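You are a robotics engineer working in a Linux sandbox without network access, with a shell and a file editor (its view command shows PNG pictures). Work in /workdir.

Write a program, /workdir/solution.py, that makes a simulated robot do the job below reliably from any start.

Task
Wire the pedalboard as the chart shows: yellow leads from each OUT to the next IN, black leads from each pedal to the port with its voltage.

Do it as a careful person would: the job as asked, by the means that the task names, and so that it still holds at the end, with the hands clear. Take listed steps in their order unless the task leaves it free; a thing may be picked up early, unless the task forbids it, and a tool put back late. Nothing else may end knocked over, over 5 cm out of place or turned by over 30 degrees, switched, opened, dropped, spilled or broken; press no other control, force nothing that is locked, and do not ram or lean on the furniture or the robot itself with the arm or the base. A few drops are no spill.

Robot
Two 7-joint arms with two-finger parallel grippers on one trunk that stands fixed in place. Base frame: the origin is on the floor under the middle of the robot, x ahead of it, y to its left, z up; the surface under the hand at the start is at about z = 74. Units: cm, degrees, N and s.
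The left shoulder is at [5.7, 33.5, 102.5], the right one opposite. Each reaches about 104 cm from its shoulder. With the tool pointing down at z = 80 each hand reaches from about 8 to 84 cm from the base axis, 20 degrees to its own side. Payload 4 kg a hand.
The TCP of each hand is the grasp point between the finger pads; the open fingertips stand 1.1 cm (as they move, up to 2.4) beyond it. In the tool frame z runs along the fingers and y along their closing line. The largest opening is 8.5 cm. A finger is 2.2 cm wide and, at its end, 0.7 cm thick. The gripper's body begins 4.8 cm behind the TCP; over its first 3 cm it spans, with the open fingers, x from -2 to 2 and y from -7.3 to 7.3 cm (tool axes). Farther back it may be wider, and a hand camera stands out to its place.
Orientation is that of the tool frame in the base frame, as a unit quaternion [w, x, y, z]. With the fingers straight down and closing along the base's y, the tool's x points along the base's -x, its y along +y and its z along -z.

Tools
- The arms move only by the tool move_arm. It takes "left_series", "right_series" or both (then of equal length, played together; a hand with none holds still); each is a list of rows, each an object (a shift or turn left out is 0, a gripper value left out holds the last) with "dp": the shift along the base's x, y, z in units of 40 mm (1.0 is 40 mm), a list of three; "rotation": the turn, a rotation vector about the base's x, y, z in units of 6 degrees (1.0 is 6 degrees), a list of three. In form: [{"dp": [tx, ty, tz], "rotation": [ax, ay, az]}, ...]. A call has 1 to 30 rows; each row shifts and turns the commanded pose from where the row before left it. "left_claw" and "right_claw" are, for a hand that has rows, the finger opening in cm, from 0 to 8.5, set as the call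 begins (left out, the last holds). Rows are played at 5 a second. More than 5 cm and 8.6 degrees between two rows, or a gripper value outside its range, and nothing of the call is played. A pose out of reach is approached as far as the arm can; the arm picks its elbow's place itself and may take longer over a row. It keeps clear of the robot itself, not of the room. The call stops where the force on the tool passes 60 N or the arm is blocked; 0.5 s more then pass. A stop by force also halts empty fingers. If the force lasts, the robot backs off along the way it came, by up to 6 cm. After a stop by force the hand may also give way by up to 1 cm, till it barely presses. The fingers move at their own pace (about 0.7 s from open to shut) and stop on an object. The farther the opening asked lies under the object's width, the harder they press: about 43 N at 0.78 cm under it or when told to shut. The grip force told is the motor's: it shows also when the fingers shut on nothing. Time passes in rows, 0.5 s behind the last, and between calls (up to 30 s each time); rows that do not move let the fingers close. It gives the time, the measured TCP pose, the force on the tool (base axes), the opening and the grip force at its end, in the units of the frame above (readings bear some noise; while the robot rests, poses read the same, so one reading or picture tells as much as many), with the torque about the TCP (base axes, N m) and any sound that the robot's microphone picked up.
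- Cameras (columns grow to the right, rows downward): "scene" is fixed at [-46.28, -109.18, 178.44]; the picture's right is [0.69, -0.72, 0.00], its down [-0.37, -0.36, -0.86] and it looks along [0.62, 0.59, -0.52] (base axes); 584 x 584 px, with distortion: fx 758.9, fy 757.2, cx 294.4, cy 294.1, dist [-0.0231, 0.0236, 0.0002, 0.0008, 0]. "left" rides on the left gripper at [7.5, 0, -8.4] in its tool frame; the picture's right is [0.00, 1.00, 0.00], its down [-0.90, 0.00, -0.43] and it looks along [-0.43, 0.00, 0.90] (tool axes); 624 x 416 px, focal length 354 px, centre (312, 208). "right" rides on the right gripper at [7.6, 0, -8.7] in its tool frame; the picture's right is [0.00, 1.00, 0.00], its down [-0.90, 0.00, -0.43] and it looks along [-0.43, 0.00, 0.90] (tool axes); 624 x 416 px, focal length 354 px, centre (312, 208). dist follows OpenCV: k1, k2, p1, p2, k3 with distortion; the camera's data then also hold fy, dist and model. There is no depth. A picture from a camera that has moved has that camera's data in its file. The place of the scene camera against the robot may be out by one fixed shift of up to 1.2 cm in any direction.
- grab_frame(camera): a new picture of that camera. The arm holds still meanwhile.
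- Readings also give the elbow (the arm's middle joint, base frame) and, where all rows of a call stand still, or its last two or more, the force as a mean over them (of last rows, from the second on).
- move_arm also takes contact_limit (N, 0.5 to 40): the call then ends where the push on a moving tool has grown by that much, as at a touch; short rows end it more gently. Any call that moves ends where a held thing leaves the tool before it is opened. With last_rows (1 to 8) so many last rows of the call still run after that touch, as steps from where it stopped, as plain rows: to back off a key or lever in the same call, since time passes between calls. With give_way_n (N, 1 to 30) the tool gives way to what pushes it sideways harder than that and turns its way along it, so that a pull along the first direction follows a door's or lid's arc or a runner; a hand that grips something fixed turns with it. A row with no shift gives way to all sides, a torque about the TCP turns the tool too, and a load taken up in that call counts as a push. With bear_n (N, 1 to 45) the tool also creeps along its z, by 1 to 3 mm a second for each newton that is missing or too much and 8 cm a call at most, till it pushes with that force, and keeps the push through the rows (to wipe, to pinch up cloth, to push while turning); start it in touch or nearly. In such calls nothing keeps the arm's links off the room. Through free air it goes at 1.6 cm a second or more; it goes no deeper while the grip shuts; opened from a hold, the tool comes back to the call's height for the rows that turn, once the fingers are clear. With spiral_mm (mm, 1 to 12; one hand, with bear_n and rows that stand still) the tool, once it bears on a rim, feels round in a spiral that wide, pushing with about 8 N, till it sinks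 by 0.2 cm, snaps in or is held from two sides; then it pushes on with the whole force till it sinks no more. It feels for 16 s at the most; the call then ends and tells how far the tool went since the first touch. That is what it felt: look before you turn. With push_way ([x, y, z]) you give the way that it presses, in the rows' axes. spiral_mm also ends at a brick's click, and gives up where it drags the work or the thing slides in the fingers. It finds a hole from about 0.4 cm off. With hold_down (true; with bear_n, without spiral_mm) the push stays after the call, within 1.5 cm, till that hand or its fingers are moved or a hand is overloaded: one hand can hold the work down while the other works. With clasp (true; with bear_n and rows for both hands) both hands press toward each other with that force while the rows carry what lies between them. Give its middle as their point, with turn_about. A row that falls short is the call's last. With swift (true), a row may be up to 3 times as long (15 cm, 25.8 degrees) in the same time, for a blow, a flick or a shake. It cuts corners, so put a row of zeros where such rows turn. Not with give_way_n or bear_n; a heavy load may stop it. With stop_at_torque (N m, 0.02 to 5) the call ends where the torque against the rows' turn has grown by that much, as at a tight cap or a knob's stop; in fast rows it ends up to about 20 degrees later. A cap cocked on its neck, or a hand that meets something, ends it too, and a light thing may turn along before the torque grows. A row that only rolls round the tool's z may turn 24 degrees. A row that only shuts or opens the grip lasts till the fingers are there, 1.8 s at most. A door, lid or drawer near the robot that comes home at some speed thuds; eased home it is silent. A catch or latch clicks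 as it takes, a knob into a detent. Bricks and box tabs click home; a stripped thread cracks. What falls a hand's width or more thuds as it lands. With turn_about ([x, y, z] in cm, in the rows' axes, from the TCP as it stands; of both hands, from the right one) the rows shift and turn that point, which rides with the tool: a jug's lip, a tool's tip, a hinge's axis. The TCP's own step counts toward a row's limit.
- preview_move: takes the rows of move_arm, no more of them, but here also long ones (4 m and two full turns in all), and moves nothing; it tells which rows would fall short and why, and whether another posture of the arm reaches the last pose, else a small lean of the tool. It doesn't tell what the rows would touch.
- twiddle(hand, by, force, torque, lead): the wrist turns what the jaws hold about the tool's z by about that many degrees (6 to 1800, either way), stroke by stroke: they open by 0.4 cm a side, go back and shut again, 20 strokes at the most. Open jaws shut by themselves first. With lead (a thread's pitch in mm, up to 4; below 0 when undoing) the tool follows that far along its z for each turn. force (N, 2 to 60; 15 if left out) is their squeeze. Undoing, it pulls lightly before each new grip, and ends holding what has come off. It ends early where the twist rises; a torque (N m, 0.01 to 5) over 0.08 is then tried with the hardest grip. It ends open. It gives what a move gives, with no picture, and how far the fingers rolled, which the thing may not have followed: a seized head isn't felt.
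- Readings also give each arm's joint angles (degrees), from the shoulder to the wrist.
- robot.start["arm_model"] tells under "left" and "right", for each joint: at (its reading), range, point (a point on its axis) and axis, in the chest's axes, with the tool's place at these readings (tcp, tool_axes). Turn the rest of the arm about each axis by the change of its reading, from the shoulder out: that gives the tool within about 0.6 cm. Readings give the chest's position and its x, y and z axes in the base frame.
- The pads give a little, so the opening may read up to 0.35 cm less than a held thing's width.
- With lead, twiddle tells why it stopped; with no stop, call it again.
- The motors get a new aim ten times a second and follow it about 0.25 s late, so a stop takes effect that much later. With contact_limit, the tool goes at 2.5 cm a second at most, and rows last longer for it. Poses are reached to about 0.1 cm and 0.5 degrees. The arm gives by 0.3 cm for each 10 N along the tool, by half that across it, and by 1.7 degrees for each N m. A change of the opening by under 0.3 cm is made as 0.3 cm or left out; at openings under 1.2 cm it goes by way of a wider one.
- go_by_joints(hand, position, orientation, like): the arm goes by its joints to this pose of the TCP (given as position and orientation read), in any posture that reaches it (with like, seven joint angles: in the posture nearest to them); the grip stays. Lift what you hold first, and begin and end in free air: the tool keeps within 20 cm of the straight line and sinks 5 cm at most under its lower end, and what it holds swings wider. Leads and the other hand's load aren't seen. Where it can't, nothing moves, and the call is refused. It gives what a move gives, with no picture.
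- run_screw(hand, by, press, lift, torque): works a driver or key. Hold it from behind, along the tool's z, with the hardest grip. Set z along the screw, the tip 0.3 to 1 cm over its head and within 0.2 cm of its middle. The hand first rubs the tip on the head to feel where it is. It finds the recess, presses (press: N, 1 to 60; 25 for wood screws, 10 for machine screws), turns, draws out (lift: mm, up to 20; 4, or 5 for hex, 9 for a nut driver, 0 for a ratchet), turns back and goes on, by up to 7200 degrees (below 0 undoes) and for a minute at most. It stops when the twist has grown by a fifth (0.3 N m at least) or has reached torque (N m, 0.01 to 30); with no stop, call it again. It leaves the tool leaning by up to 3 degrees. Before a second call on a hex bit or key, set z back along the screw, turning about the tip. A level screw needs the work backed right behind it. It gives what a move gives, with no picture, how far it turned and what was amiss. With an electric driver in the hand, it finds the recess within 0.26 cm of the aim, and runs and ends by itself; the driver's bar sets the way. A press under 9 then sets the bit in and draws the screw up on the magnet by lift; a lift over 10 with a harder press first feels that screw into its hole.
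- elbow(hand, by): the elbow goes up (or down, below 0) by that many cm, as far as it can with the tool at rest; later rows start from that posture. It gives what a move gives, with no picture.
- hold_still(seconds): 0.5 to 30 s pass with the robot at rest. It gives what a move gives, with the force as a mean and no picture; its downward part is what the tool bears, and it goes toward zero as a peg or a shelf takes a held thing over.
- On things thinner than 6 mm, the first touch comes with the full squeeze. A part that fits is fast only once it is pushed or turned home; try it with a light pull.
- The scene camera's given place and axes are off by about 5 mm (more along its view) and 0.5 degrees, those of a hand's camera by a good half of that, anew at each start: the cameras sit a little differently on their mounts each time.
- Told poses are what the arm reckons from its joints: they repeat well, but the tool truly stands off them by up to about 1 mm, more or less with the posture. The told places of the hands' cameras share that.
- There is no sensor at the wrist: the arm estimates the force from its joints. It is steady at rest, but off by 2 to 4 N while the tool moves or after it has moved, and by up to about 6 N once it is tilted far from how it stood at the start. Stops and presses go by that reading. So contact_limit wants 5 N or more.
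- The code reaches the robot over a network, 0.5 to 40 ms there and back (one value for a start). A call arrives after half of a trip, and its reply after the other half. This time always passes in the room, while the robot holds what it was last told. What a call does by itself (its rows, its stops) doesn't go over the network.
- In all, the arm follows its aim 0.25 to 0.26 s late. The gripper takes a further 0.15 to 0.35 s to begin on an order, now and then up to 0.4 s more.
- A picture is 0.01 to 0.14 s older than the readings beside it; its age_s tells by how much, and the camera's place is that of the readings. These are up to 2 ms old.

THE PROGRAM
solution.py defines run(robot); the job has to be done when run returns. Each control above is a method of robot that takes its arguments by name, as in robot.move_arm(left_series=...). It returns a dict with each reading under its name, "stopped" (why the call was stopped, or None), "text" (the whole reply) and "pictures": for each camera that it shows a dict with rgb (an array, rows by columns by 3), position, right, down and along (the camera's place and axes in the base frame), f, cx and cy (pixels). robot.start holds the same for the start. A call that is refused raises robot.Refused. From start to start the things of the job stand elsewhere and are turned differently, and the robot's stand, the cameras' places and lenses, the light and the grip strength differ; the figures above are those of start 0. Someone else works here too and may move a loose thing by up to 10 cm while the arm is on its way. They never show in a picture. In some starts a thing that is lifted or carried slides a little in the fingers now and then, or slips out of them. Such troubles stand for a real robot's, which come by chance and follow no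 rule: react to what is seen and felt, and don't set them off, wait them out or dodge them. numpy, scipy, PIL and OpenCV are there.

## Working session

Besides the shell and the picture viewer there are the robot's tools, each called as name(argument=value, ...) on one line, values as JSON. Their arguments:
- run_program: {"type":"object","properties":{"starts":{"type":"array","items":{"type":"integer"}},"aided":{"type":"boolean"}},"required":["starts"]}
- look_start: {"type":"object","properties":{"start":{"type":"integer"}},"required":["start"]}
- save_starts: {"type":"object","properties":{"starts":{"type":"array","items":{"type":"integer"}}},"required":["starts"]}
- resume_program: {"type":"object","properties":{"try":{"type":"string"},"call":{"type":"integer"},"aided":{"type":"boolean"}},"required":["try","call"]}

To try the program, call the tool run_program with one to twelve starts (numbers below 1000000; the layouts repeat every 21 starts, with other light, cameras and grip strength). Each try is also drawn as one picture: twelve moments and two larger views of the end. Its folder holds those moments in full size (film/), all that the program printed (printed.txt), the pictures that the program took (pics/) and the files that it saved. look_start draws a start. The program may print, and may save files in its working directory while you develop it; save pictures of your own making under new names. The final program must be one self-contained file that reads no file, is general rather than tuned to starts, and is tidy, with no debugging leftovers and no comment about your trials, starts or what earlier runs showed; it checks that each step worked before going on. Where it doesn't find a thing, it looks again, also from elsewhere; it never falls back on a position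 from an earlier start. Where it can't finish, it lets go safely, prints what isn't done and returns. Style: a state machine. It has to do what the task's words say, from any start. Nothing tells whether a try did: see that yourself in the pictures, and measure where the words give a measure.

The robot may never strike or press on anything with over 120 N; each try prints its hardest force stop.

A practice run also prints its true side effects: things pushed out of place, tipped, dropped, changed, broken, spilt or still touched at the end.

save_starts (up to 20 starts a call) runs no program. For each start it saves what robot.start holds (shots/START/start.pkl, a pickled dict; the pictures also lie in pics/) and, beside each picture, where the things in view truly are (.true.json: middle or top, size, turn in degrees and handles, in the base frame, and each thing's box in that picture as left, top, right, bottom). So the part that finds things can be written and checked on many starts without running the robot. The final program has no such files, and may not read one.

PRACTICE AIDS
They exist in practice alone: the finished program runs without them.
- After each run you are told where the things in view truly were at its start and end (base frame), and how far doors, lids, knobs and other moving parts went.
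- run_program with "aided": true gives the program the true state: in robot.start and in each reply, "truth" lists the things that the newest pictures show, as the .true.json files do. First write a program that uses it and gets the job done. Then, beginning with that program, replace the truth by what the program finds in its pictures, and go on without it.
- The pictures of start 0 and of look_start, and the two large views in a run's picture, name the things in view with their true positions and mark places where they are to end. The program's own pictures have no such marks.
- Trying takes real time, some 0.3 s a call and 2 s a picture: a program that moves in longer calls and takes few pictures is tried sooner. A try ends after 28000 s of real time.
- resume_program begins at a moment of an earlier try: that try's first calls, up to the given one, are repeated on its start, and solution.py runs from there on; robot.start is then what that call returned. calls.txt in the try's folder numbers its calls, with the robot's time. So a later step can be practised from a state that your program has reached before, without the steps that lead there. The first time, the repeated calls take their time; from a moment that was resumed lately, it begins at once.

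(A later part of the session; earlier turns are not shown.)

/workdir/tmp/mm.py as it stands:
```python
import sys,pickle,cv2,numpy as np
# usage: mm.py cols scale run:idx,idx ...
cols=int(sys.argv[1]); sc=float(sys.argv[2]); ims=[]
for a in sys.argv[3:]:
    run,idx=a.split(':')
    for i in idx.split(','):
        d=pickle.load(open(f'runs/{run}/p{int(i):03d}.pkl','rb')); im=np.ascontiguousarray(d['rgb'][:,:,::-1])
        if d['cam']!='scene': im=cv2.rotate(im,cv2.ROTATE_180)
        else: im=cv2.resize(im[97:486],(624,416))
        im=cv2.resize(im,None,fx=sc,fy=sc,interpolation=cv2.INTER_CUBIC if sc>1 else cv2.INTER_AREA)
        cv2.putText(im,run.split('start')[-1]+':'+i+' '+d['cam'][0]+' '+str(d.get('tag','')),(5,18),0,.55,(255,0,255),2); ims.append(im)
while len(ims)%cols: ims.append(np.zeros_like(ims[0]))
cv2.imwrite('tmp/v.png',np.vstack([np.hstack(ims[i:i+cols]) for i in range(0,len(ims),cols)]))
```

```bash
cd /workdir; python3 tmp/br.py 017_start6; python3 tmp/lg.py 017_start6 11-13 | cut -c1-260 | head -120
```

```text
== 017_start6
1 lB(-7,-39,y-91)t-44T>(-10,-42,y-96) | 2 lY(-11,15,y-91)t-44T>(-13,-43,y-91) | 3 lYc(-3,45,y-94)>(-8,43,y-94) | 4 lYc(-5,25,y-74)t12>(-7,22,y-90) | 5 lY(-8,14,y-94)t12>greenIN | 6 lYc(-14,15,y102)T>(-11,17,y102) | 7 lY(-13,25,y81)t12>blueOUT spi | 8 lY(-16,20,y-92)t12>blueIN | 9 lY(-16,52,y90)t6>redOUT | 10 lB(-15,9,y84)t12>red9V spi | 11 lBc(-13,15,y-110)>(-11,18,y-94) | 12 lB(-11,9,y-74)t12>grey9V !CARRY STOP STOP STOP STOP STOP STOP STOP ? | 13 lB(-9,12,y-39)t20>grey9V STOP !LOOK STOP STOP STOP STOP STOP STOP STOP ? | 14 lB(-9,12,y-38)t12>grey9V STOP !LOOK STOP STOP STOP STOP STOP STOP STOP ? | 15 lB(-9,12,y-38)t6>grey9V STOP !LOOK STOP | 16 lBc(-13,15,y-47)>(-12,11,y-94) | 17 lB(-12,7,y-86)t20>grey9V rock rock rock !SEAT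 STOP ? | 18 lB(-2,14,y-22)t20>grey9V !LOOK ? | 19 lBc(-10,20,y-54)>(-15,13,y-54) ? | 20 lB(-9,8,y-51)t6>grey9V spi ? | 21 lB(-16,10,y92)T>(-16,6,y94) ? | 22 lB(-16,6,y94)T>(-16,18,y93) ? | 23 lB(-16,18,y92)t-12>(-16,23,y92) ? | 24 lB(-16,23,y93)t-12>(-9,23,y81) ? | 25 lB(-9,23,y83)t-44T>(-16,30,y93) STOP !CARRY ? | 26 lB(-16,24,y92)t-12T>(-16,36,y92) ? | 27 lB(-15,-0,y-89)t12>grey12V spi STOP ? | 28 lB(-16,36,y93)t-44>(-9,38,y87) ? | 29 lB(-9,38,y93)t-24>(-7,32,y83) ? | 30 lB(-7,32,y55)t6>blue12V spi ? | 31 lB(-6,-5,y83)>(-7,-1,y86) ? | 32 lB(-7,-1,y84)t12>grey18V spi rock ? | 33 lB(-11,-18,y-83)R>(-7,-19,y-84) !GRASP ? | 34 lBc(-12,-3,y-87)>(-11,2,y-87) ? | 35 lB(-9,-14,y-58)t12>green18V ? | 36 lY(-13,-11,y92)T>(-16,-10,y95) ? | 37 lY(-16,-10,y96)T>(-16,-6,y95) ? TIME LIMIT
MOVE 11 left black Piece(-13.37 14.61 0.17 y-110 p0 m1.00) tilt0 turn0 roll0 -> lay (-11 18 y-94) (-11 18 y-94)
#225 t=356.7 l[-19.99 17.06 15.45] [-110 0 0] op1.37 F[1 0 1] r[-72.01 -42.39 36.14] [-44 5 0] op8.51 F[2 0 0]
#226 pic 66 left LOOK
#227 t=358.0 l[-13.42 14.88 9.5 ] [-110 0 0] op1.37 F[2 -1 -1] r[-72.08 -42.32 36.05] [-45 5 0] op8.51 F[1 0 0]
#228 pic 67 left LOOK
   seen Piece(-13.62 14.64 0.64 y-108 p-7 m0.94)
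#229 t=359.2 l[-13.68 14.38 4.2 ] [-108 -7 0] op1.37 F[2 1 -1]
#230 t=362.0 l[-13.67 14.53 2.49] [-108 -7 0] op1.37 F[2 0 0] {cl: 6.0} STOP stopped in row 11 (left hand): touch
#231 t=362.7 l[-13.66 14.52 2.59] [-108 -7 0] op1.37 F[3 -1 0]
#232 t=364.1 l[-13.66 14.52 2.59] [-108 -7 0] op0.29 F[3 -1 0]
#233 t=365.8 l[-11.23 18.06 7.94] [-94 0 0] op0.29 F[0 0 1]
#234 t=366.9 l[-11.12 17.98 3.5 ] [-94 0 0] op0.29 F[1 -3 2]
#235 t=368.1 l[-11.13 17.99 3.51] [-94 0 0] op1.27 F[1 -3 2]
#236 t=369.8 l[-13.12 18. 12.49] [-94 0 0] op1.27 F[0 -1 -2]
#237 t=372.9 l[-25.03 30.35 40.96] [0 8 0] op1.27 F[0 -2 -2] r[-29.97 -15.56 40.86] [0 12 0] op8.51 F[0 0 0]
#238 pic 68 left SURVEY
#239 pic 69 right SURVEY
S11 edges [-20.8  69.  -50.6] ok=True
      yellow Plug(-13.18 -10.69 0.70 y93 p0 m0.98) Plug(-13.32 -43.25 0.70 y-91 p0 m0.98)
      black Plug(-11.32 9.14 0.55 y-74 p0 m0.95) red 9V(-1.55 37.19 4.10 y0 p0 m1.00)
      black Plug(-5.93 -5.35 0.55 y83 p0 m0.96) Plug(-10.23 -42.00 0.55 y-98 p0 m0.92)
      black Plug(-15.89 10.12 0.55 y91 p0 m0.93) Plug(-13.77 -26.97 0.55 y-91 p0 m0.93)
MOVE 12 left black Plug(-11.32 9.14 0.55 y-74 p0 m0.95) tilt12 turn0 roll0 -> grey 9V (-12 12 y-37) (-5 15 y0) (-4 15 y0)
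#241 t=378.5 l[-18.85 9.99 15.45] [-74 12 0] op1.96 F[0 -1 -2] r[-72.02 -42.2 36.14] [-45 5 0] op8.51 F[0 -1 1]
#242 pic 70 left LOOK
#243 t=379.8 l[-11.77 10.52 9.49] [-74 12 0] op1.96 F[2 -2 1] r[-72.06 -42.35 36.15] [-45 5 0] op8.51 F[1 1 0]
#244 pic 71 left LOOK
   seen Plug(-11.31 9.07 0.55 y-76 p0 m0.88)
#245 t=381.1 l[-11.44 9.73 4.25] [-76 12 0] op1.96 F[-1 0 0]
#246 t=384.0 l[-11.39 9.72 2.55] [-76 12 0] op1.96 F[0 -2 1] {cl: 6.0} STOP stopped in row 11 (left hand): touch
#247 t=384.7 l[-11.41 9.72 2.66] [-76 12 0] op1.96 F[1 -2 0]
#248 t=386.0 l[-11.4 9.71 2.66] [-76 12 0] op1.12 F[1 -2 0]
#249 t=389.4 l[-4.99 13.03 6.24] [-2 12 -1] op1.12 F[-2 -30 -5]
#250 t=390.5 l[-8.89 12.62 6.33] [-2 13 -1] op1.12 F[10 -29 -8]
CARRY -> LAY_DOWN cpu 0.0 SETBACK
#251 t=391.4 l[-9.49 12.74 3.89] [-2 12 0] op1.12 F[12 -28 -1]
#252 t=392.6 l[-9.58 13.8 3.77] [-1 12 1] op2.13 F[10 -24 0]
#253 t=395.2 l[-9.56 12.04 9.59] [-4 12 -2] op2.03 F[16 -11 -19]  STOP stopped in row 6 (left hand): the force on the tool passed its limit at 69 N (the readings are from after the stop)
#254 t=396.1 l[-9.29 12.11 10.28] [-5 12 -3] op2.07 F[20 -15 -28] r[-69.08 -40.64 36.54] [-42 6 0] op8.51 F[1 3 0]  STOP stopped in row 3 (left hand): the force on the tool passed its limit at 70 N (the readings are from after the stop)
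#255 t=397.3 l[-9.32 12.06 10.52] [-6 11 -3] op2.03 F[19 -14 -29]  STOP stopped in row 2 (left hand): the force on the tool passed its limit at 80 N (the readings are from after the stop)
#256 t=400.9 r[-30.24 -15.7 41.17] [0 12 0] op8.51 F[0 1 -2]
#257 pic 72 left SURVEY
#258 pic 73 right SURVEY
#259 t=404.3 l[-9.17 12.29 10.76] [-7 11 -4] op1.99 F[19 -23 -33] r[-30.11 -14.09 41.04] [0 12 1] op8.51 F[1 3 -1]  STOP stopped in row 2 (left hand): the force on the tool passed its limit at 76 N (the readings are from after the stop)
#260 t=405.2 l[-9.17 12.27 11.04] [-8 11 -4] op1.92 F[22 -23 -35]  STOP stopped in row 2 (left hand): the force on the tool passed its limit at 94 N (the readings are from after the stop)
#261 t=407.4 r[-29.93 -6.55 40.97] [0 12 0] op8.51 F[0 -1 0]
#262 pic 74 left SURVEY
#263 pic 75 right SURVEY
#264 t=410.9 l[-9.06 12.14 10.97] [-9 10 -5] op1.67 F[20 -13 -32] r[-30.33 -8.25 41.03] [-1 12 -1] op8.51 F[0 -5 2]  STOP stopped in row 2 (left hand): the force on the tool passed its limit at 68 N (the readings are from after the stop)
#265 t=412.2 l[-9.06 12.2 11.07] [-9 10 -5] op1.67 F[21 -18 -34]  STOP stopped in row 2 (left hand): the force on the tool passed its limit at 81 N (the readings are from after the stop)
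#266 t=414.5 r[-35.97 -27.6 40.98] [0 17 0] op8.51 F[1 -1 0]
#267 pic 76 left SURVEY
#268 pic 77 right SURVEY
S12 edges [-20.8  69.  -50.6] ok=False
      yellow Plug(-13.38 -43.20 0.70 y-92 p0 m0.98) Plug(-13.21 -10.68 0.70 y92 p0 m0.98)
      yellow blue OUT(-1.55 22.08 4.10 y0 p0 m1.00) Plug(-31.03 26.46 0.27 y180 p0 m0.00)
      black Plug(-9.18 12.31 0.55 y-39 p0 m0.95) red 9V(-1.55 37.19 4.10 y0 p0 m1.00)
      black Plug(-10.18 -42.07 0.55 y-97 p0 m0.92) Plug(-6.03 -5.34 0.55 y83 p0 m0.95)
      black Plug(-15.84 10.27 0.55 y90 p0 m0.92) Plug(-13.71 -27.03 0.55 y-90 p0 m0.93)
MOVE 13 left black Plug(-9.18 12.31 0.55 y-39 p0 m0.95) tilt20 turn0 roll0 -> grey 9V (-12 14 y-19) (-5 15 y0) (-4 15 y0)
#270 t=419.1 l[-9.57 12.01 10.41] [-16 12 -5] op1.77 F[16 -11 -22] r[-40.26 -29.39 40.36] [-5 16 0] op8.51 F[1 -1 -1]  STOP stopped in row 3 (left hand): the force on the tool passed its limit at 68 N (the readings are from after the stop)
LOOK -> LET_GO cpu 0.0 SETBACK
   seen Plug(-9.18 12.31 0.55 y-39 p0 m0.95)
#271 t=420.3 l[-9.06 11.91 10.93] [-17 11 -5] op1.63 F[17 -11 -27]  STOP stopped in row 3 (left hand): the force on the tool passed its limit at 82 N (the readings are from after the stop)
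#272 t=421.9 l[-9.01 12.12 11.11] [-16 10 -5] op1.56 F[17 -16 -30] r[-38.94 -27.7 40.56] [-4 15 0] op8.51 F[1 1 -2]  STOP stopped in row 2 (left hand): the force on the tool passed its limit at 92 N (the readings are from after the stop)
#273 t=422.9 l[-8.9 12.2 11.18] [-16 10 -6] op1.56 F[18 -19 -28]  STOP stopped in row 2 (left hand): the force on the tool passed its limit at 68 N (the readings are from after the stop)
#274 t=424.2 r[-30.04 -15.63 40.97] [0 12 0] op8.51 F[0 -1 0]
#275 pic 78 left SURVEY
#276 pic 79 right SURVEY
#277 t=426.3 l[-8.85 12.32 11.12] [-16 10 -7] op1.52 F[16 -20 -29] r[-30.06 -14.07 41.02] [0 12 0] op8.51 F[1 1 0]  STOP stopped in row 2 (left hand): the force on the tool passed its limit at 68 N (the readings are from after the stop)
#278 t=427.2 l[-8.91 12.33 11.21] [-16 10 -7] op1.52 F[16 -22 -32]  STOP stopped in row 2 (left hand): the force on the tool passed its limit at 70 N (the readings are from after the stop)
#279 t=428.9 r[-30.05 -6.67 41.03] [0 12 0] op8.51 F[-1 0 -2]
#280 pic 80 left SURVEY
#281 pic 81 right SURVEY
#282 t=432.3 l[-8.94 12.24 11.42] [-16 10 -7] op1.44 F[21 -17 -34] r[-30.54 -8.79 41.05] [0 13 0] op8.51 F[0 -4 2]  STOP stopped in row 2 (left hand): the force on the tool passed its limit at 75 N (the readings are from after the stop)
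#283 t=433.2 l[-8.98 12.21 11.49] [-16 9 -7] op1.44 F[19 -16 -37]  STOP stopped in row 2 (left hand): the force on the tool passed its limit at 84 N (the readings are from after the stop)
#284 t=434.7 r[-35.95 -27.55 41.06] [0 17 0] op8.51 F[1 1 0]
#285 pic 82 left SURVEY
#286 pic 83 right SURVEY
S13 edges [-20.8  69.  -50.6] ok=False
      yellow Plug(-13.27 -10.63 0.70 y92 p0 m0.98) Plug(-13.37 -43.13 0.70 y-92 p0 m0.98)
      yellow blue OUT(-1.55 22.08 4.10 y0 p0 m1.00) Plug(-31.03 26.45 0.27 y180 p0 m0.00)
      black Plug(-9.19 12.29 0.55 y-38 p0 m0.96) red 9V(-1.55 37.19 4.10 y0 p0 m1.00)
      black Plug(-10.25 -42.15 0.55 y-98 p0 m0.92) Plug(-6.04 -5.31 0.55 y83 p0 m0.95)
      black Plug(-15.82 10.25 0.55 y90 p0 m0.91) Plug(-13.83 -26.86 0.55 y-90 p0 m0.94)
```

```bash
cd /workdir; python3 tmp/sv.py 017_start6:9,10,11,12; cp tmp/v.png tmp/v2.png; python3 tmp/mm.py 3 0.8 017_start6:70,71,72,73,74,75
```

```text
(no output)
```

View /workdir/tmp/v2.png

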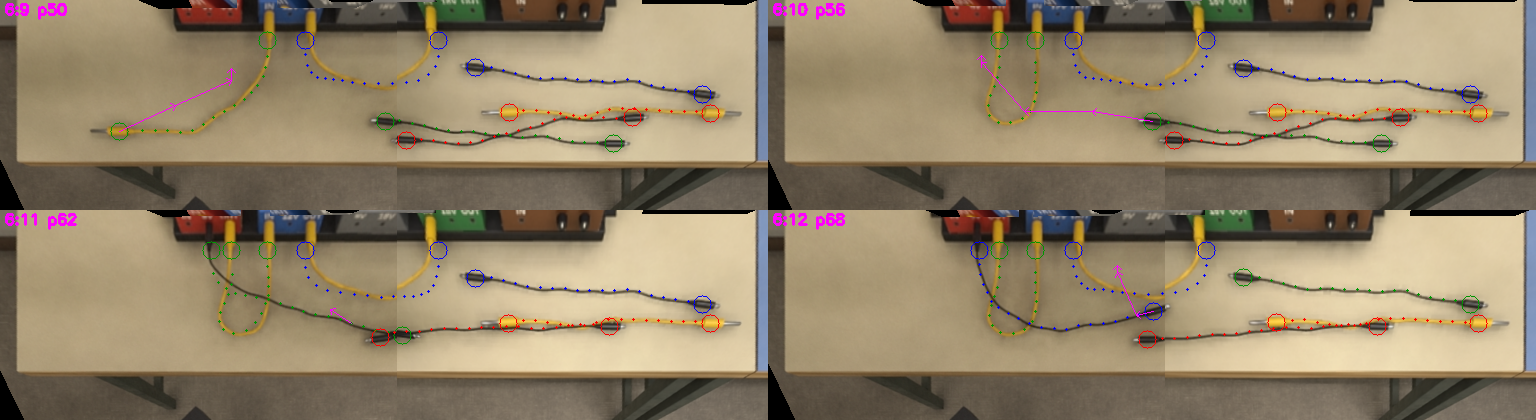

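View /workdir/tmp/v.png

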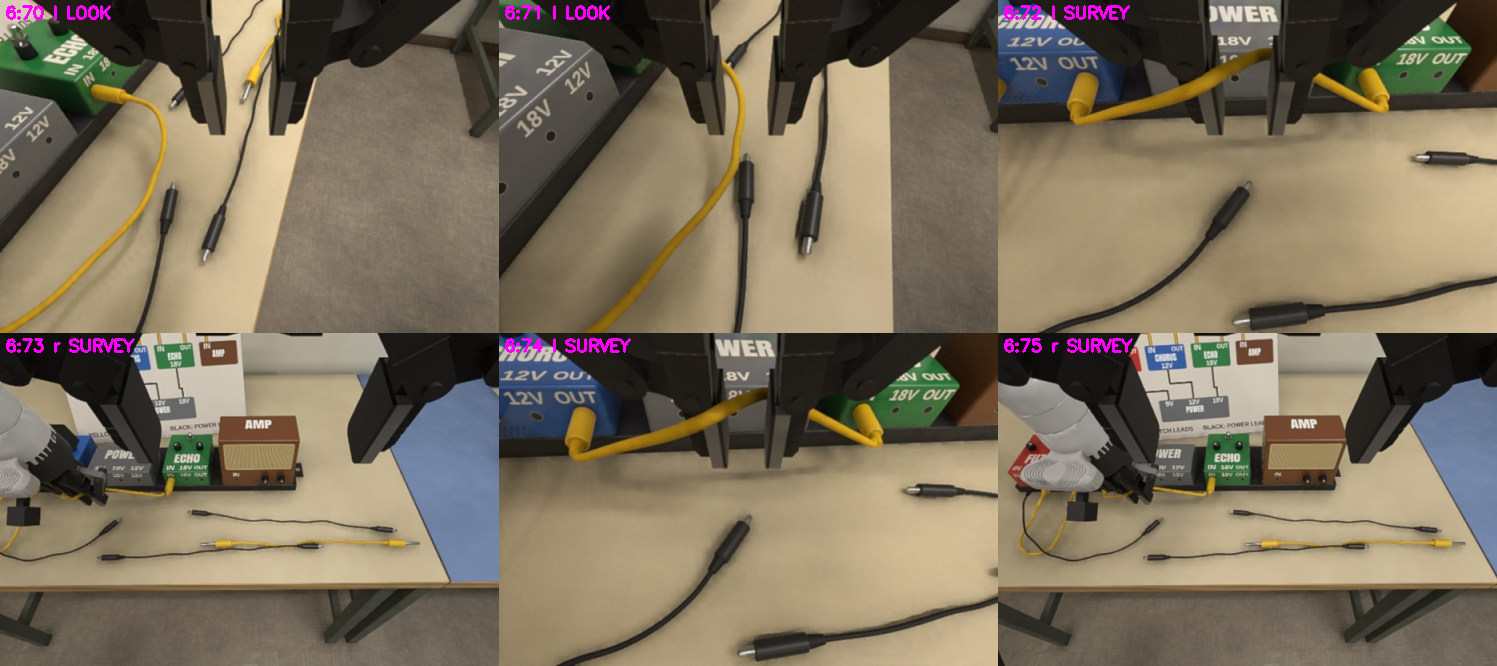

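```bash
cd /workdir; python3 tmp/sv.py 017_start0:1,99 017_start1:1,99 017_start3:1,99 017_start7:1,99 017_start15:1,99 017_start18:1,99 017_start9:1,99 017_start6:1,99; cat tmp/psim.py; ls runs/017_start6 | grep -v pkl; cat runs/017_start6/printed.txt | tail
```

```text
"""Offline kinematic test of the planner: psim.py [-v] layouts..."""
import sys; sys.path.insert(0,'/workdir/tmp')
from dat import *
import json,types,time
from dataclasses import replace
from scipy.optimize import brentq
def sockets():
    d=dict(board().sockets)
    for p,v in zip(S.PEDALS,('9V','12V','18V')): d[p,'power']=S.Socket(p,v,d[p,'power'].v)
    return d
def resample(P):
    s=np.r_[0,np.cumsum(np.linalg.norm(np.diff(P,axis=0),axis=1))]; t=np.linspace(0,s[-1],int(round(s[-1]))+1)
    return np.stack([np.interp(t,s,P[:,i]) for i in range(3)],1)
def curve(kind,a,b):
    t=np.linspace(0,1,60)[:,None]
    def B(k): return (1-t)**3*a.rear+3*(1-t)**2*t*(a.rear-k*a.axis)+3*(1-t)*t*t*(b.rear-k*b.axis)+t**3*b.rear
    L=lambda k:np.linalg.norm(np.diff(B(k),axis=0),axis=1).sum()-kind.cable_length
    k=8.0 if not(a.socket or b.socket) else (brentq(L,0.5,60) if L(0.5)<0 else 3.0)
    P=resample(B(k)); n=len(P); rise=np.zeros(n)
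    for p,away in ((a,np.arange(n)),(b,np.arange(n)[::-1])): rise=np.maximum(rise,bool(p.socket)*np.cos(np.minimum(away,16)*np.pi/32)**2)
    P[:,2]=kind.cable_radius+rise*(4.1-kind.cable_radius); return P
def lead(kind,a,b): return S.Lead(kind,[a,b],curve(kind,a,b))
def lying(kind,p,yaw): return S.Plug(kind,S.lifted(np.array(p,float),kind.radius),float(yaw))
OFF={0:-2.5,1:-7.5,2:-2.5,3:-7.5,4:-7.5,5:-12.5,7:-7.5,8:-12.5,9:2.5,10:-2.5,11:2.5,12:-7.5,13:-7.5,14:-2.5,15:-17.5,16:-7.5,17:-7.5,18:-7.5,19:-17.5,20:-7.5}
def setup(n):
    st=pickle.load(open(f'/workdir/shots/{n}/start.pkl','rb')); T=json.load(open(glob.glob(f'/workdir/shots/{n}/pics/*scene*.true.json')[0]))
    T=T if isinstance(T,list) else T.get('things',T)
    F=S.Frame(np.array([70.8,OFF[n],74.0]),0.0) if n!=6 else S.Frame(S.Frame(np.array([63.5,36.6,74.0]),44.9).base([0,11.43,0]),44.9)
    job=S.Job(types.SimpleNamespace(start=st)); job.arms.frames={h:F for h in S.HANDS}
    job.sockets=sockets(); B=job.board=S.Board(job.sockets); B.front,B.left,B.right=-21,57.3,-62.4; job.links=S.list_links(job.sockets,['red','blue','green','brown'])
    P=[t for t in T if 'plug' in t['name']]; leads=[]
    C=np.array([t for t in T if 'lead' in t['name']][-1]['corners']); e=C[0],C[np.argmax(S.gap(C,C[0]))]; d=S.unit(e[0]-e[1])
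    P+=[dict(name='power plug',centre=e[i]+s*2.5*d,yaw=S.bearing(d)-90) for i,s in ((0,1),(1,-1))]
    for a,b in zip(P[::2],P[1::2]):
        kind=S.PATCH if 'patch' in a['name'] else S.POWER; ca,cb=F.local(a['centre']),F.local(b['centre']); pl=[]
        for t,c,o in ((a,ca,cb),(b,cb,ca)):
            yaw=t['yaw']+90-F.yaw
            if S.heading(yaw)@(c-o)<0: yaw-=180
            pl.append(lying(kind,c-S.heading(yaw)*(kind.tip-1)/2,S.wrap(yaw)))
        leads.append(lead(kind,*pl))
    return job,leads
def apply(job,leads,m):
    p=m.hold.piece; L=min((l for l in leads if l.kind is p.kind),key=lambda l:S.gap(l.beads[:,:3],p.middle).min()); k=L.kind; length=k.cable_length+5.1
    places=[pl for pl,_ in m.stations]; held=min(L.plugs,key=lambda q:S.gap(q.middle,p.middle)+99*bool(q.socket)); far=L.far_plug(held); behind=S.gap(held.middle,p.middle)
    if m.socket:
        new=S.Plug.seated(k,m.socket); job.plugged[m.socket]=0.0
        if not far.socket:
            tail=S.trail(far.middle,p.middle,*places[:3]); head=np.array([-11.0,m.socket.v,0]); d=S.unit(S.lifted(tail-head,0)); far=lying(k,head+d*(length-9.5),S.bearing(d))
    elif behind>9 and not far.socket or (isinstance(p,S.Plug) and abs(S.wrap(m.stations[-1][1]-p.yaw))<1e-6):
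        d=S.lifted(places[-1]-p.middle,0); new=lying(k,held.middle+d,held.yaw); far=far if far.socket else lying(k,far.middle+d*[0.6,1,0],far.yaw)
    else:
        yaw=m.stations[-1][1]
        if S.heading(p.yaw)@held.axis<0: yaw+=180
        new=lying(k,places[-1]+behind*S.heading(yaw),S.wrap(yaw))
        if not far.socket:
            tail=S.trail(far.middle,p.middle,*places); d=S.unit(S.lifted(tail-places[-1],0)); far=lying(k,places[-1]+d*(length-behind),S.bearing(d))
    leads[leads.index(L)]=lead(k,new,far)
def mv(m): p=m.hold.piece; return '%s %s%s(%.0f,%.0f)%s%s%s>%s' % (m.hold.hand[0], p.kind.name[0].upper(), '' if isinstance(p,S.Plug) else 'c',p.middle[0],p.middle[1],'t%.0f'%m.hold.tilt if m.hold.tilt else '', 'T'*bool(m.hold.turn), 'R'*bool(m.hold.roll), m.socket and '%s%s'%(m.socket.box[:3],m.socket.label) or '(%.0f,%.0f)'%tuple(m.stations[-1][0][:2]))
def render(job,leads):
    im=np.full((130,500,3),225,np.uint8); C=lambda p:(int((58-p[1])*4.1),int((9-p[0])*4.1))
    for lo,hi in job.board.boxes: cv2.rectangle(im,C(lo),C(hi),(150,150,150),-1)
    cv2.line(im,C((-21,58)),C((-21,-63)),(0,0,0))
    for l in leads:
        col=(0,170,230) if l.kind is S.PATCH else (0,0,0)
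        for a,b in zip(l.course,l.course[1:]): cv2.line(im,C(a),C(b),col,1)
        for p in l.plugs: cv2.line(im,C(p.at(-1.5)),C(p.at(1.5)),col,4); cv2.line(im,C(p.rear),C(p.tip),col,1)
    return im
def play(n,limit=32):
    job,leads=setup(n); out=[]; ims=[render(job,leads)]
    while job.open_links and len(out)<limit:
        job.planner=S.Planner(job.arms,job.board,leads,job.made,job.setbacks); job.tried.append(job.open_links[0])
        m=next(job.proposals(),None)
        if m is None: out.append('STUCK'); break
        out.append(mv(m)); job.made.append(m); apply(job,leads,m); job.moved=getattr(job,'moved',None); ims.append(render(job,leads)); cv2.putText(ims[-1],out[-1],(4,14),0,.45,(200,0,0))
    return out,ims,job
if __name__=='__main__':
    v='-v' in sys.argv; ns=[int(a) for a in sys.argv[1:] if a[0]!='-'] or range(21)
    for n in ns:
        out,ims,job=play(n); print(n,len(out),'open',len(job.open_links),'cable',sum('c(' in o for o in out),' | '.join(out) if v else '',flush=True)
    while len(ims)%3: ims.append(ims[0]*0)
    cv2.imwrite('/workdir/tmp/v.png',np.vstack([np.hstack(ims[i:i+3]) for i in range(0,len(ims),3)]))
calls.txt
film
film.png
log.txt
pics
printed.txt
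solution.py
DEV TIME LIMIT
Not done: yellow lead between green OUT and brown IN.
moves 37 setbacks 8 plugged 10 open 1 sim 1403 wall 2573
```

View /workdir/tmp/v.png

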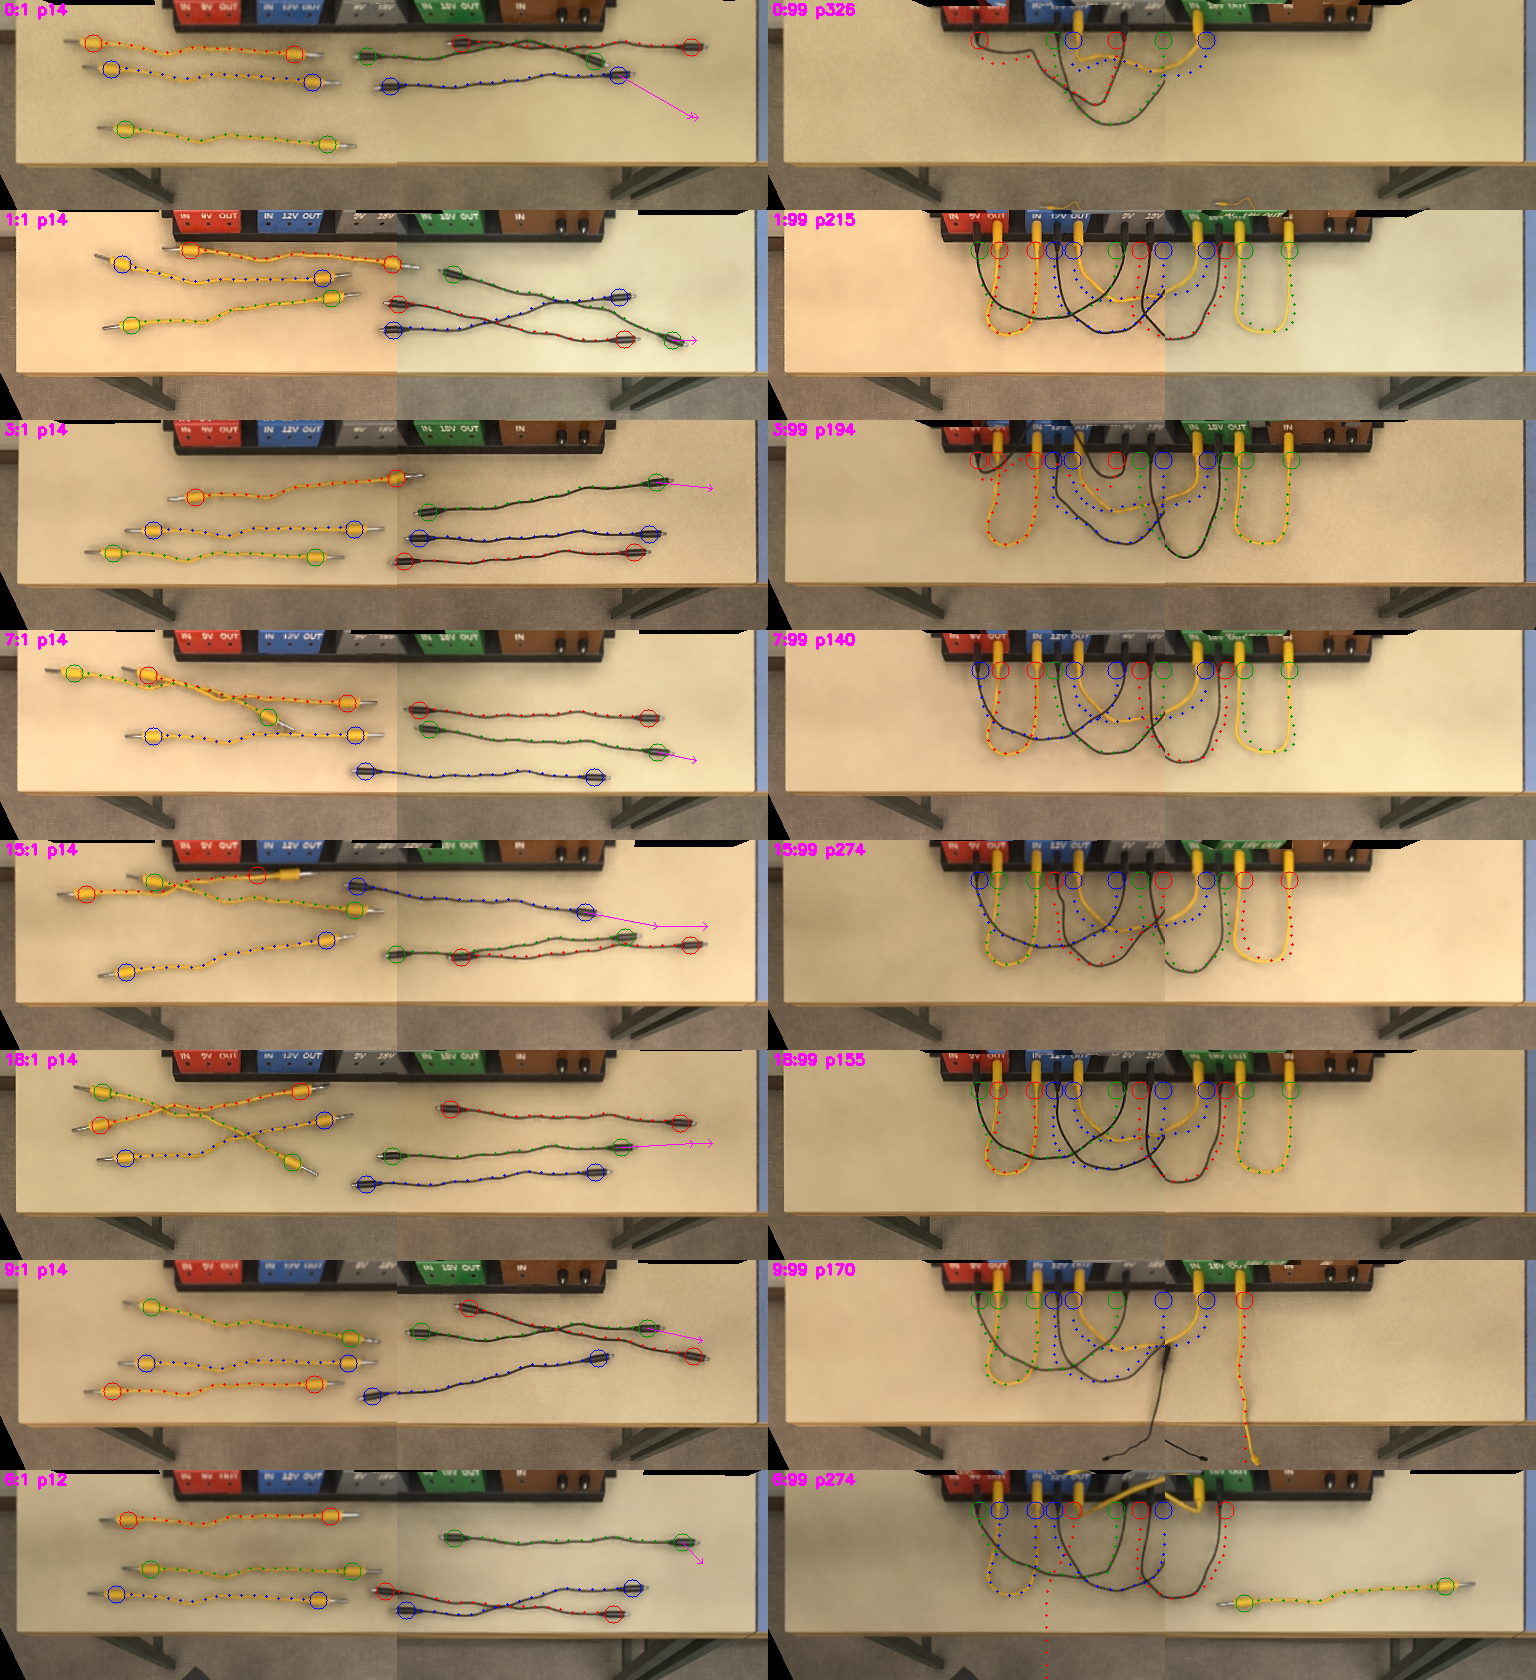

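```bash
cd /workdir; for r in runs/017_*; do echo $r $(tail -1 $r/printed.txt) $(awk '/ cpu /{s[$1]+=$5; t+=$5} END{printf "cpu %d:",t; for(k in s) if(s[k]>5) printf " %s %d",k,s[k]}' $r/log.txt) pics $(ls $r/p[0-9]*.pkl | wc -l) calls $(wc -l < $r/calls.txt); done; python3 tmp/br.py 017_start7 017_start18 017_start3 017_start1 017_start15 017_start9 017_start0; du -sh runs; df -h /workdir | tail -1
```

```text
runs/017_start0 moves 37 setbacks 9 plugged 6 open 3 sim 1233 wall 2345 cpu 264: PLAN 9 SURVEY 240 LOOK 10 pics 332 calls 875
runs/017_start1 moves 38 setbacks 11 plugged 12 open 0 sim 1074 wall 2010 cpu 145: PLAN 9 SURVEY 119 LOOK 12 pics 217 calls 708
runs/017_start15 moves 35 setbacks 4 plugged 12 open 0 sim 1365 wall 2556 cpu 245: PLAN 8 SURVEY 222 LOOK 10 pics 276 calls 836
runs/017_start18 moves 27 setbacks 3 plugged 12 open 0 sim 873 wall 1664 cpu 66: PLAN 5 SURVEY 47 LOOK 9 pics 157 calls 554
runs/017_start3 moves 36 setbacks 9 plugged 12 open 0 sim 1156 wall 2352 cpu 97: PLAN 7 SURVEY 76 LOOK 9 pics 196 calls 729
runs/017_start6 moves 37 setbacks 8 plugged 10 open 1 sim 1403 wall 2573 cpu 326: PLAN 23 SURVEY 287 LOOK 12 pics 280 calls 851
runs/017_start7 moves 24 setbacks 2 plugged 12 open 0 sim 643 wall 1165 cpu 53: PLAN 5 SURVEY 37 LOOK 7 pics 142 calls 473
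runs/017_start9 moves 24 setbacks 6 plugged 9 open 2 sim 742 wall 1322 cpu 150: PLAN 5 SURVEY 135 LOOK 6 pics 176 calls 509
== 017_start7
1 rB(-15,-47,y-96)>(-16,-53,y-97) | 2 rB(-9,-45,y-92)>(-9,-55,y-91) | 3 rY(-12,2,y-90)>(-12,-58,y-90) | 4 rY(-7,3,y-90)t6>greenIN | 5 lY(-7,26,y73)>(-10,50,y85) | 6 lY(-9,15,y73)t12>blueOUT spi | 7 lY(-12,17,y-91)t12>blueIN spi | 8 lY(-16,40,y90)t12>redOUT rock rock | 9 lB(-18,0,y87)t12>red9V spi | 10 rB(-16,-4,y-91)t12>grey9V | 11 rB(-12,-17,y84)t20>blue12V | 12 rB(-12,-18,y-92)R>(-16,-17,y-103) STOP !CARRY | 13 rB(-15,-17,y-95)t12>grey12V | 14 rY(-9,-43,y-85)R>(-16,-58,y-100) | 15 rB(-8,-19,y91)t12>grey18V rock | 16 rB(-11,-32,y-80)R>(-16,-31,y-103) !LOOK | 17 rBc(-10,-16,y-102)>(-14,-13,y-102) | 18 rBc(-13,-22,y-81)t24>(-9,-22,y-87) | 19 rB(-10,-32,y-87)t12>green18V | 20 rY(-11,-26,y84)t20>greenOUT | 21 rYc(-19,-35,y-105)>(-10,-40,y-91) | 22 rY(-10,-42,y-76)t20>brownIN
== 017_start18
1 rB(-11,-39,y-88)>(-10,-54,y-88) | 2 rBc(-6,-44,y-93)>(-7,-49,y-94) | 3 lY(-2,44,y80)>(-7,54,y99) | 4 rY(-6,9,y-80)>(-13,-54,y-91) | 5 lY(-13,31,y95)>(-13,53,y94) | 6 rY(-10,6,y86)t12>blueOUT spi rock | 7 rY(-17,-12,y-90)R>(-9,-15,y-87) | 8 rY(-10,-12,y-71)t12>greenIN spi | 9 lY(-10,20,y-84)t12>blueIN rock rock rock !SEAT | 10 lY@(-2,18,y0)t12>blueIN | 11 lY(-18,41,y97)t12>redOUT spi | 12 lB(-17,2,y92)t12>red9V spi | 13 rB(-16,-2,y-90)t12>grey9V spi | 14 rB(-5,-17,y85)R>(-7,-15,y90) | 15 rB(-7,-15,y87)t20>blue12V spi rock rock rock !SEAT | 16 lBc(-10,15,y51)t-12>(-14,7,y97) | 17 lB(-11,15,y73)R>(-16,15,y105) | 18 lB(-16,16,y98)t12>blue12V spi | 19 rB(-9,-14,y-73)t12>grey12V spi | 20 rB(-12,-17,y91)t12>grey18V | 21 rB(-12,-28,y-83)R>(-9,-30,y-88) | 22 rB(-9,-29,y-82)t12>green18V spi !SEAT | 23 rB(-5,-18,y-22)t20>green18V spi | 24 rY(-15,-20,y100)t20>greenOUT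 rock | 25 rY(-19,-39,y-97)t20>brownIN rock rock
== 017_start3
1 rB(-5,-45,y-82)>(-6,-54,y-86) | 2 rY(-4,-3,y-85)R>(-12,-54,y-92) | 3 rY(-12,4,y-90)t12>greenIN rock | 4 lYc(-15,2,y108)>(-12,4,y108) !GRASP | 5 rYc(-14,-1,y129)T>(-9,1,y129) | 6 lYc(-14,7,y79)>(-9,8,y88) !GRASP | 7 lY(-15,16,y91)R>(-11,17,y92) | 8 lY(-11,16,y82)t12>blueOUT spi rock rock rock !SEAT | 9 lY@(-3,12,y0)t12>blueOUT rock | 10 lY(-17,10,y-91)t12>blueIN | 11 lY(-18,41,y93)t12>redOUT spi | 12 lB(-18,-4,y93)t6>red9V spi | 13 rB(-18,-2,y-94)t12>grey9V spi | 14 rB(-14,-7,y91)t20>blue12V spi rock rock rock !SEAT | 15 lBc(-10,15,y37)t24>(-15,9,y87) | 16 lBc(-14,10,y60)>(-10,7,y80) | 17 lBc(-12,5,y73)>(-16,4,y73) | 18 lB(-11,14,y76)R>(-17,14,y92) | 19 lB(-18,14,y79)t12>blue12V spi rock rock rock !SEAT | 20 lBc(-8,15,y45)>(-16,9,y87) | 21 lB(-14,15,y62)t20>blue12V spi rock rock rock !SEAT | 22 lBc(-10,13,y60)>(-17,24,y60) | 23 rB(-16,-4,y-76)t12>grey12V spi | 24 lB(-17,18,y-3)t12>blue12V spi | 25 rB(-9,-16,y93)t12>grey18V spi rock rock rock !SEAT | 26 rB@(-2,1,y0)t12>grey18V rock rock rock !SEAT | 27 rB@(-2,1,y0)t12>grey18V rock rock rock !SEAT | 28 rB@(-2,1,y0)t12>(-10,1,y0) | 29 rBc(-16,-1,y47)>(-7,-8,y83) | 30 rBc(-12,-3,y52)t12>(-14,-9,y102) | 31 rB(-17,4,y122)t20>grey18V spi | 32 rB(-9,-27,y-73)t12>green18V spi | 33 rY(-12,-21,y94)t20>greenOUT rock | 34 rY(-19,-39,y-98)t20>brownIN rock
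== 017_start1
1 rB(-16,-49,y-111)>(-16,-53,y-105) | 2 rB(-16,-41,y-87)>(-13,-58,y-93) | 3 lY(-4,40,y73)>(-12,50,y99) | 4 rY(-4,-4,y-97)R>(-7,-58,y-92) | 5 rY(-9,6,y-82)t12>greenIN | 6 lY(-19,12,y98)t12>blueOUT spi ? | 7 lY(-6,18,y-84)t12>blueIN rock rock rock !SEAT | 8 lY@(-2,16,y0)t12>blueIN ? | 9 lY(-17,40,y92)t12>redOUT spi | 10 lB(-15,-4,y94)>(-16,26,y95) | 11 lB(-16,26,y95)t12>red9V spi | 12 rB(-13,-4,y-83)t12>grey9V spi rock rock rock !SEAT | 13 lB(-3,3,y-28)t20>grey9V !LOOK | 14 rB(-2,3,y-28)t20>grey9V !LOOK | 15 lBc(-6,5,y-43)>(-14,-1,y-100) !LOOK | 16 lB(-2,3,y-29)t20>grey9V !LOOK | 17 rB(-3,3,y-28)t20>grey9V !LOOK | 18 rBc(-6,5,y-40)>(-13,4,y-98) !LOOK | 19 lBc(-9,9,y-54)t24>(-13,9,y-103) | 20 lB(-14,3,y-45)t12>grey9V spi | 21 rB(-13,-14,y88)t20>blue12V spi | 22 rB(-13,-16,y-85)t12>grey12V spi | 23 rB(-6,-17,y76)t12>grey18V | 24 rB(-14,-30,y-88)R>(-9,-31,y-87) STOP !GRASP | 25 rBc(-13,-16,y-87)>(-8,-17,y-87) | 26 rY(-7,-53,y-82)>(-9,-55,y-83) | 27 rBc(-11,-20,y-101)t24>(-6,-21,y-101) | 28 rB(-13,-29,y-107)R>(-16,-31,y-103) !GRASP | 29 rBc(-12,-13,y-82)>(-8,-12,y-82) | 30 rY(-10,-52,y-91)>(-13,-55,y-93) | 31 rBc(-10,-17,y-78)>(-12,-14,y-78) | 32 rB(-12,-27,y-88)R>(-16,-26,y-105) | 33 rB(-17,-27,y-89)t12>green18V spi rock rock rock !SEAT | 34 rB(-2,-17,y-5)t20>green18V | 35 rY(-13,-21,y89)t20>greenOUT | 36 rY(-19,-40,y-99)t20>brownIN
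== 017_start15
1 rB(-7,-35,y-96)R>(-9,-55,y-96) ? | 2 rBc(-11,-31,y-88)>(-7,-46,y-88) ? | 3 lY(-4,45,y94)>(-7,51,y100) ? | 4 rY(-5,2,y-96)t-12>(-15,-55,y-95) ? | 5 lY(-7,39,y87)>(-12,51,y94) ? | 6 rY(-11,6,y-81)t12>greenIN rock rock rock ? | 7 rY(-20,11,y104)t12>blueOUT rock rock rock ? | 8 lY(-10,19,y-86)t12>blueIN spi ? | 9 lY(-18,40,y97)t12>redOUT spi ? | 10 rB(-14,-15,y93)t20>red9V spi ? | 11 rYc(-17,-28,y-89)>(-15,-51,y-91) ? | 12 rB(-14,-6,y-97)t12>grey9V spi rock rock rock !SEAT ? | 13 rB(-5,-0,y-57)t20>grey9V spi ? | 14 rB(-5,-19,y84)R>(-13,2,y95) | 15 rB(-13,2,y92)t12>blue12V spi | 16 rB(-10,-17,y-75)R>(-16,-16,y-104) | 17 rB(-16,-17,y-100)t12>grey12V spi rock rock rock !SEAT | 18 rB@(-2,-5,y0)t12>grey12V | 19 rBc(-11,-13,y87)>(-13,-10,y94) | 20 rB(-13,-6,y97)t20>grey18V spi rock rock rock !SEAT | 21 rBc(-6,0,y33)>(-8,-4,y78) !LOOK | 22 rBc(-6,0,y33)t12>(-11,-15,y79) ? | 23 rBc(-11,-10,y40)>(-16,-6,y40) | 24 rBc(-12,-3,y13)t12>(-11,-21,y73) ? | 25 rY(-14,-22,y83)t20>greenOUT rock rock ? | 26 rY(-19,-40,y-101)t20>brownIN rock ? | 27 rB(-9,-22,y33)t6>grey18V spi ? | 28 rBc(-6,11,y9)>(-13,-27,y-97) POP | 29 rB(-14,-31,y193)T>(-16,26,y103) | 30 lBc(-18,19,y90)>(-14,21,y100) | 31 rB(-14,25,y108)t12>blue12V | 32 rB(-16,-14,y-269)T>(-13,-31,y-97) | 33 rB(-15,-30,y-70)t12>green18V spi
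== 017_start9
1 rB(-6,-43,y-89)>(-8,-52,y-91) | 2 rY(-8,5,y-99)t-12>(-16,-56,y-94) | 3 rY(-13,-2,y-88)t12>greenIN spi | 4 lY(-16,42,y89)>(-16,55,y94) | 5 lY(-14,15,y85)t12>blueOUT rock rock !SEAT | 6 lY@(-3,12,y0)t12>blueOUT rock rock !SEAT | 7 lY(-9,15,y56)t20>blueOUT | 8 lY(-16,22,y-91)t12>blueIN | 9 lY(-20,41,y104)t12>redOUT | 10 lB(-17,1,y100)t12>red9V spi | 11 rY(-16,-31,y-91)>(-16,-53,y-94) | 12 lB(-13,-4,y-95)t12>grey9V | 13 rBc(-8,-40,y71)t24>(-16,-27,y71) !CARRY | 14 rBc(-9,-21,y23)>(-16,1,y23) ? | 15 rB(-6,-15,y90)>(-14,-4,y98) ? | 16 lB(-13,-4,y95)t12>blue12V !LOOK ? | 17 lB(-13,-4,y94)t6>blue12V !LOOK ? | 18 lBc(-13,-8,y94)>(-14,5,y98) ? | 19 lB(-15,10,y99)t20>blue12V ? | 20 lB(-13,-14,y-83)t12>grey12V ? | 21 rY(-14,-21,y83)t20>greenOUT spi rock ? | 22 rYc(-19,-16,y-174)t12T>(-2,-40,y-174) !LOOK ? ?
== 017_start0
1 rB(-7,-40,y-87)t-34>(-14,-53,y-96) | 2 rB(-5,-36,y-111)t-24>(-9,-53,y-96) | 3 lY(-2,45,y87)>(-10,52,y101) | 4 lY(-8,9,y-93)t28>greenIN rock ? | 5 rYc(-15,20,y-85)t-24>(-9,-44,y-85) ? | 6 rY(-12,-36,y-86)R>(-14,14,y99) !LOOK ? | 7 rYc(-13,-20,y240)t24T>(-14,32,y240) STOP !CARRY ? | 8 lYc(-20,-7,y156)T>(-4,11,y156) !CARRY THUD ? | 9 lY(-13,15,y138)T>(-9,16,y88) ? | 10 lY(-10,17,y112)t12>blueOUT spi ? | 11 rY(-18,-26,y130)TR>(-15,5,y86) THUD ? | 12 lYc(-4,13,y25)t12>(-13,19,y117) !LOOK ? | 13 lYc(-7,11,y47)>(-11,10,y120) POP ? | 14 lY(-9,16,y58)t12>blueOUT ? | 15 rBc(-1,-39,y91)t24>(-16,-12,y91) ? | 16 rBc(-7,-21,y43)>(-12,-8,y97) !GRASP ? | 17 rBc(-5,-20,y51)t24>(-13,-3,y97) ? | 18 rB(-11,-34,y-87)>(-8,-49,y-84) ? | 19 lB(-10,-9,y100)t-24>(-14,25,y94) THUD ? | 20 rB(-16,-11,y-99)R>(-9,-25,y-83) ? | 21 lB(-13,9,y112)t12>red9V ? | 22 lB(-12,-4,y-78)t12>grey9V ? | 23 lBc(-14,3,y64)>(-14,7,y93) ? | 24 lBc(-15,7,y82)>(-15,3,y92) ? | 25 lBc(-15,5,y65)>(-15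,12,y93) ? | 26 lBc(-14,15,y45)>(-8,11,y79) ? | 27 lBc(-14,5,y52)>(-15,17,y52) ? | 28 rB(-18,-6,y-71)t12>grey12V spi ? | 29 lB(-5,25,y72)t12>blue12V !LOOK ? | 30 lB(-5,25,y72)t20>blue12V POP rock rock rock !SEAT ? | 31 lYc(-6,11,y69)>(-12,16,y119) STOP !CARRY POP ? | 32 lY(-13,13,y44)t12>blueOUT spi ? | 33 lB(-5,24,y48)t12>red9V STOP !CARRY ? | 34 lB(-9,26,y58)t20>red9V ? | 35 lB(-5,15,y-5)t6>blue12V spi ? ?
4.3G	runs
/dev/vda        252G  5.8G   76G   8% /
```

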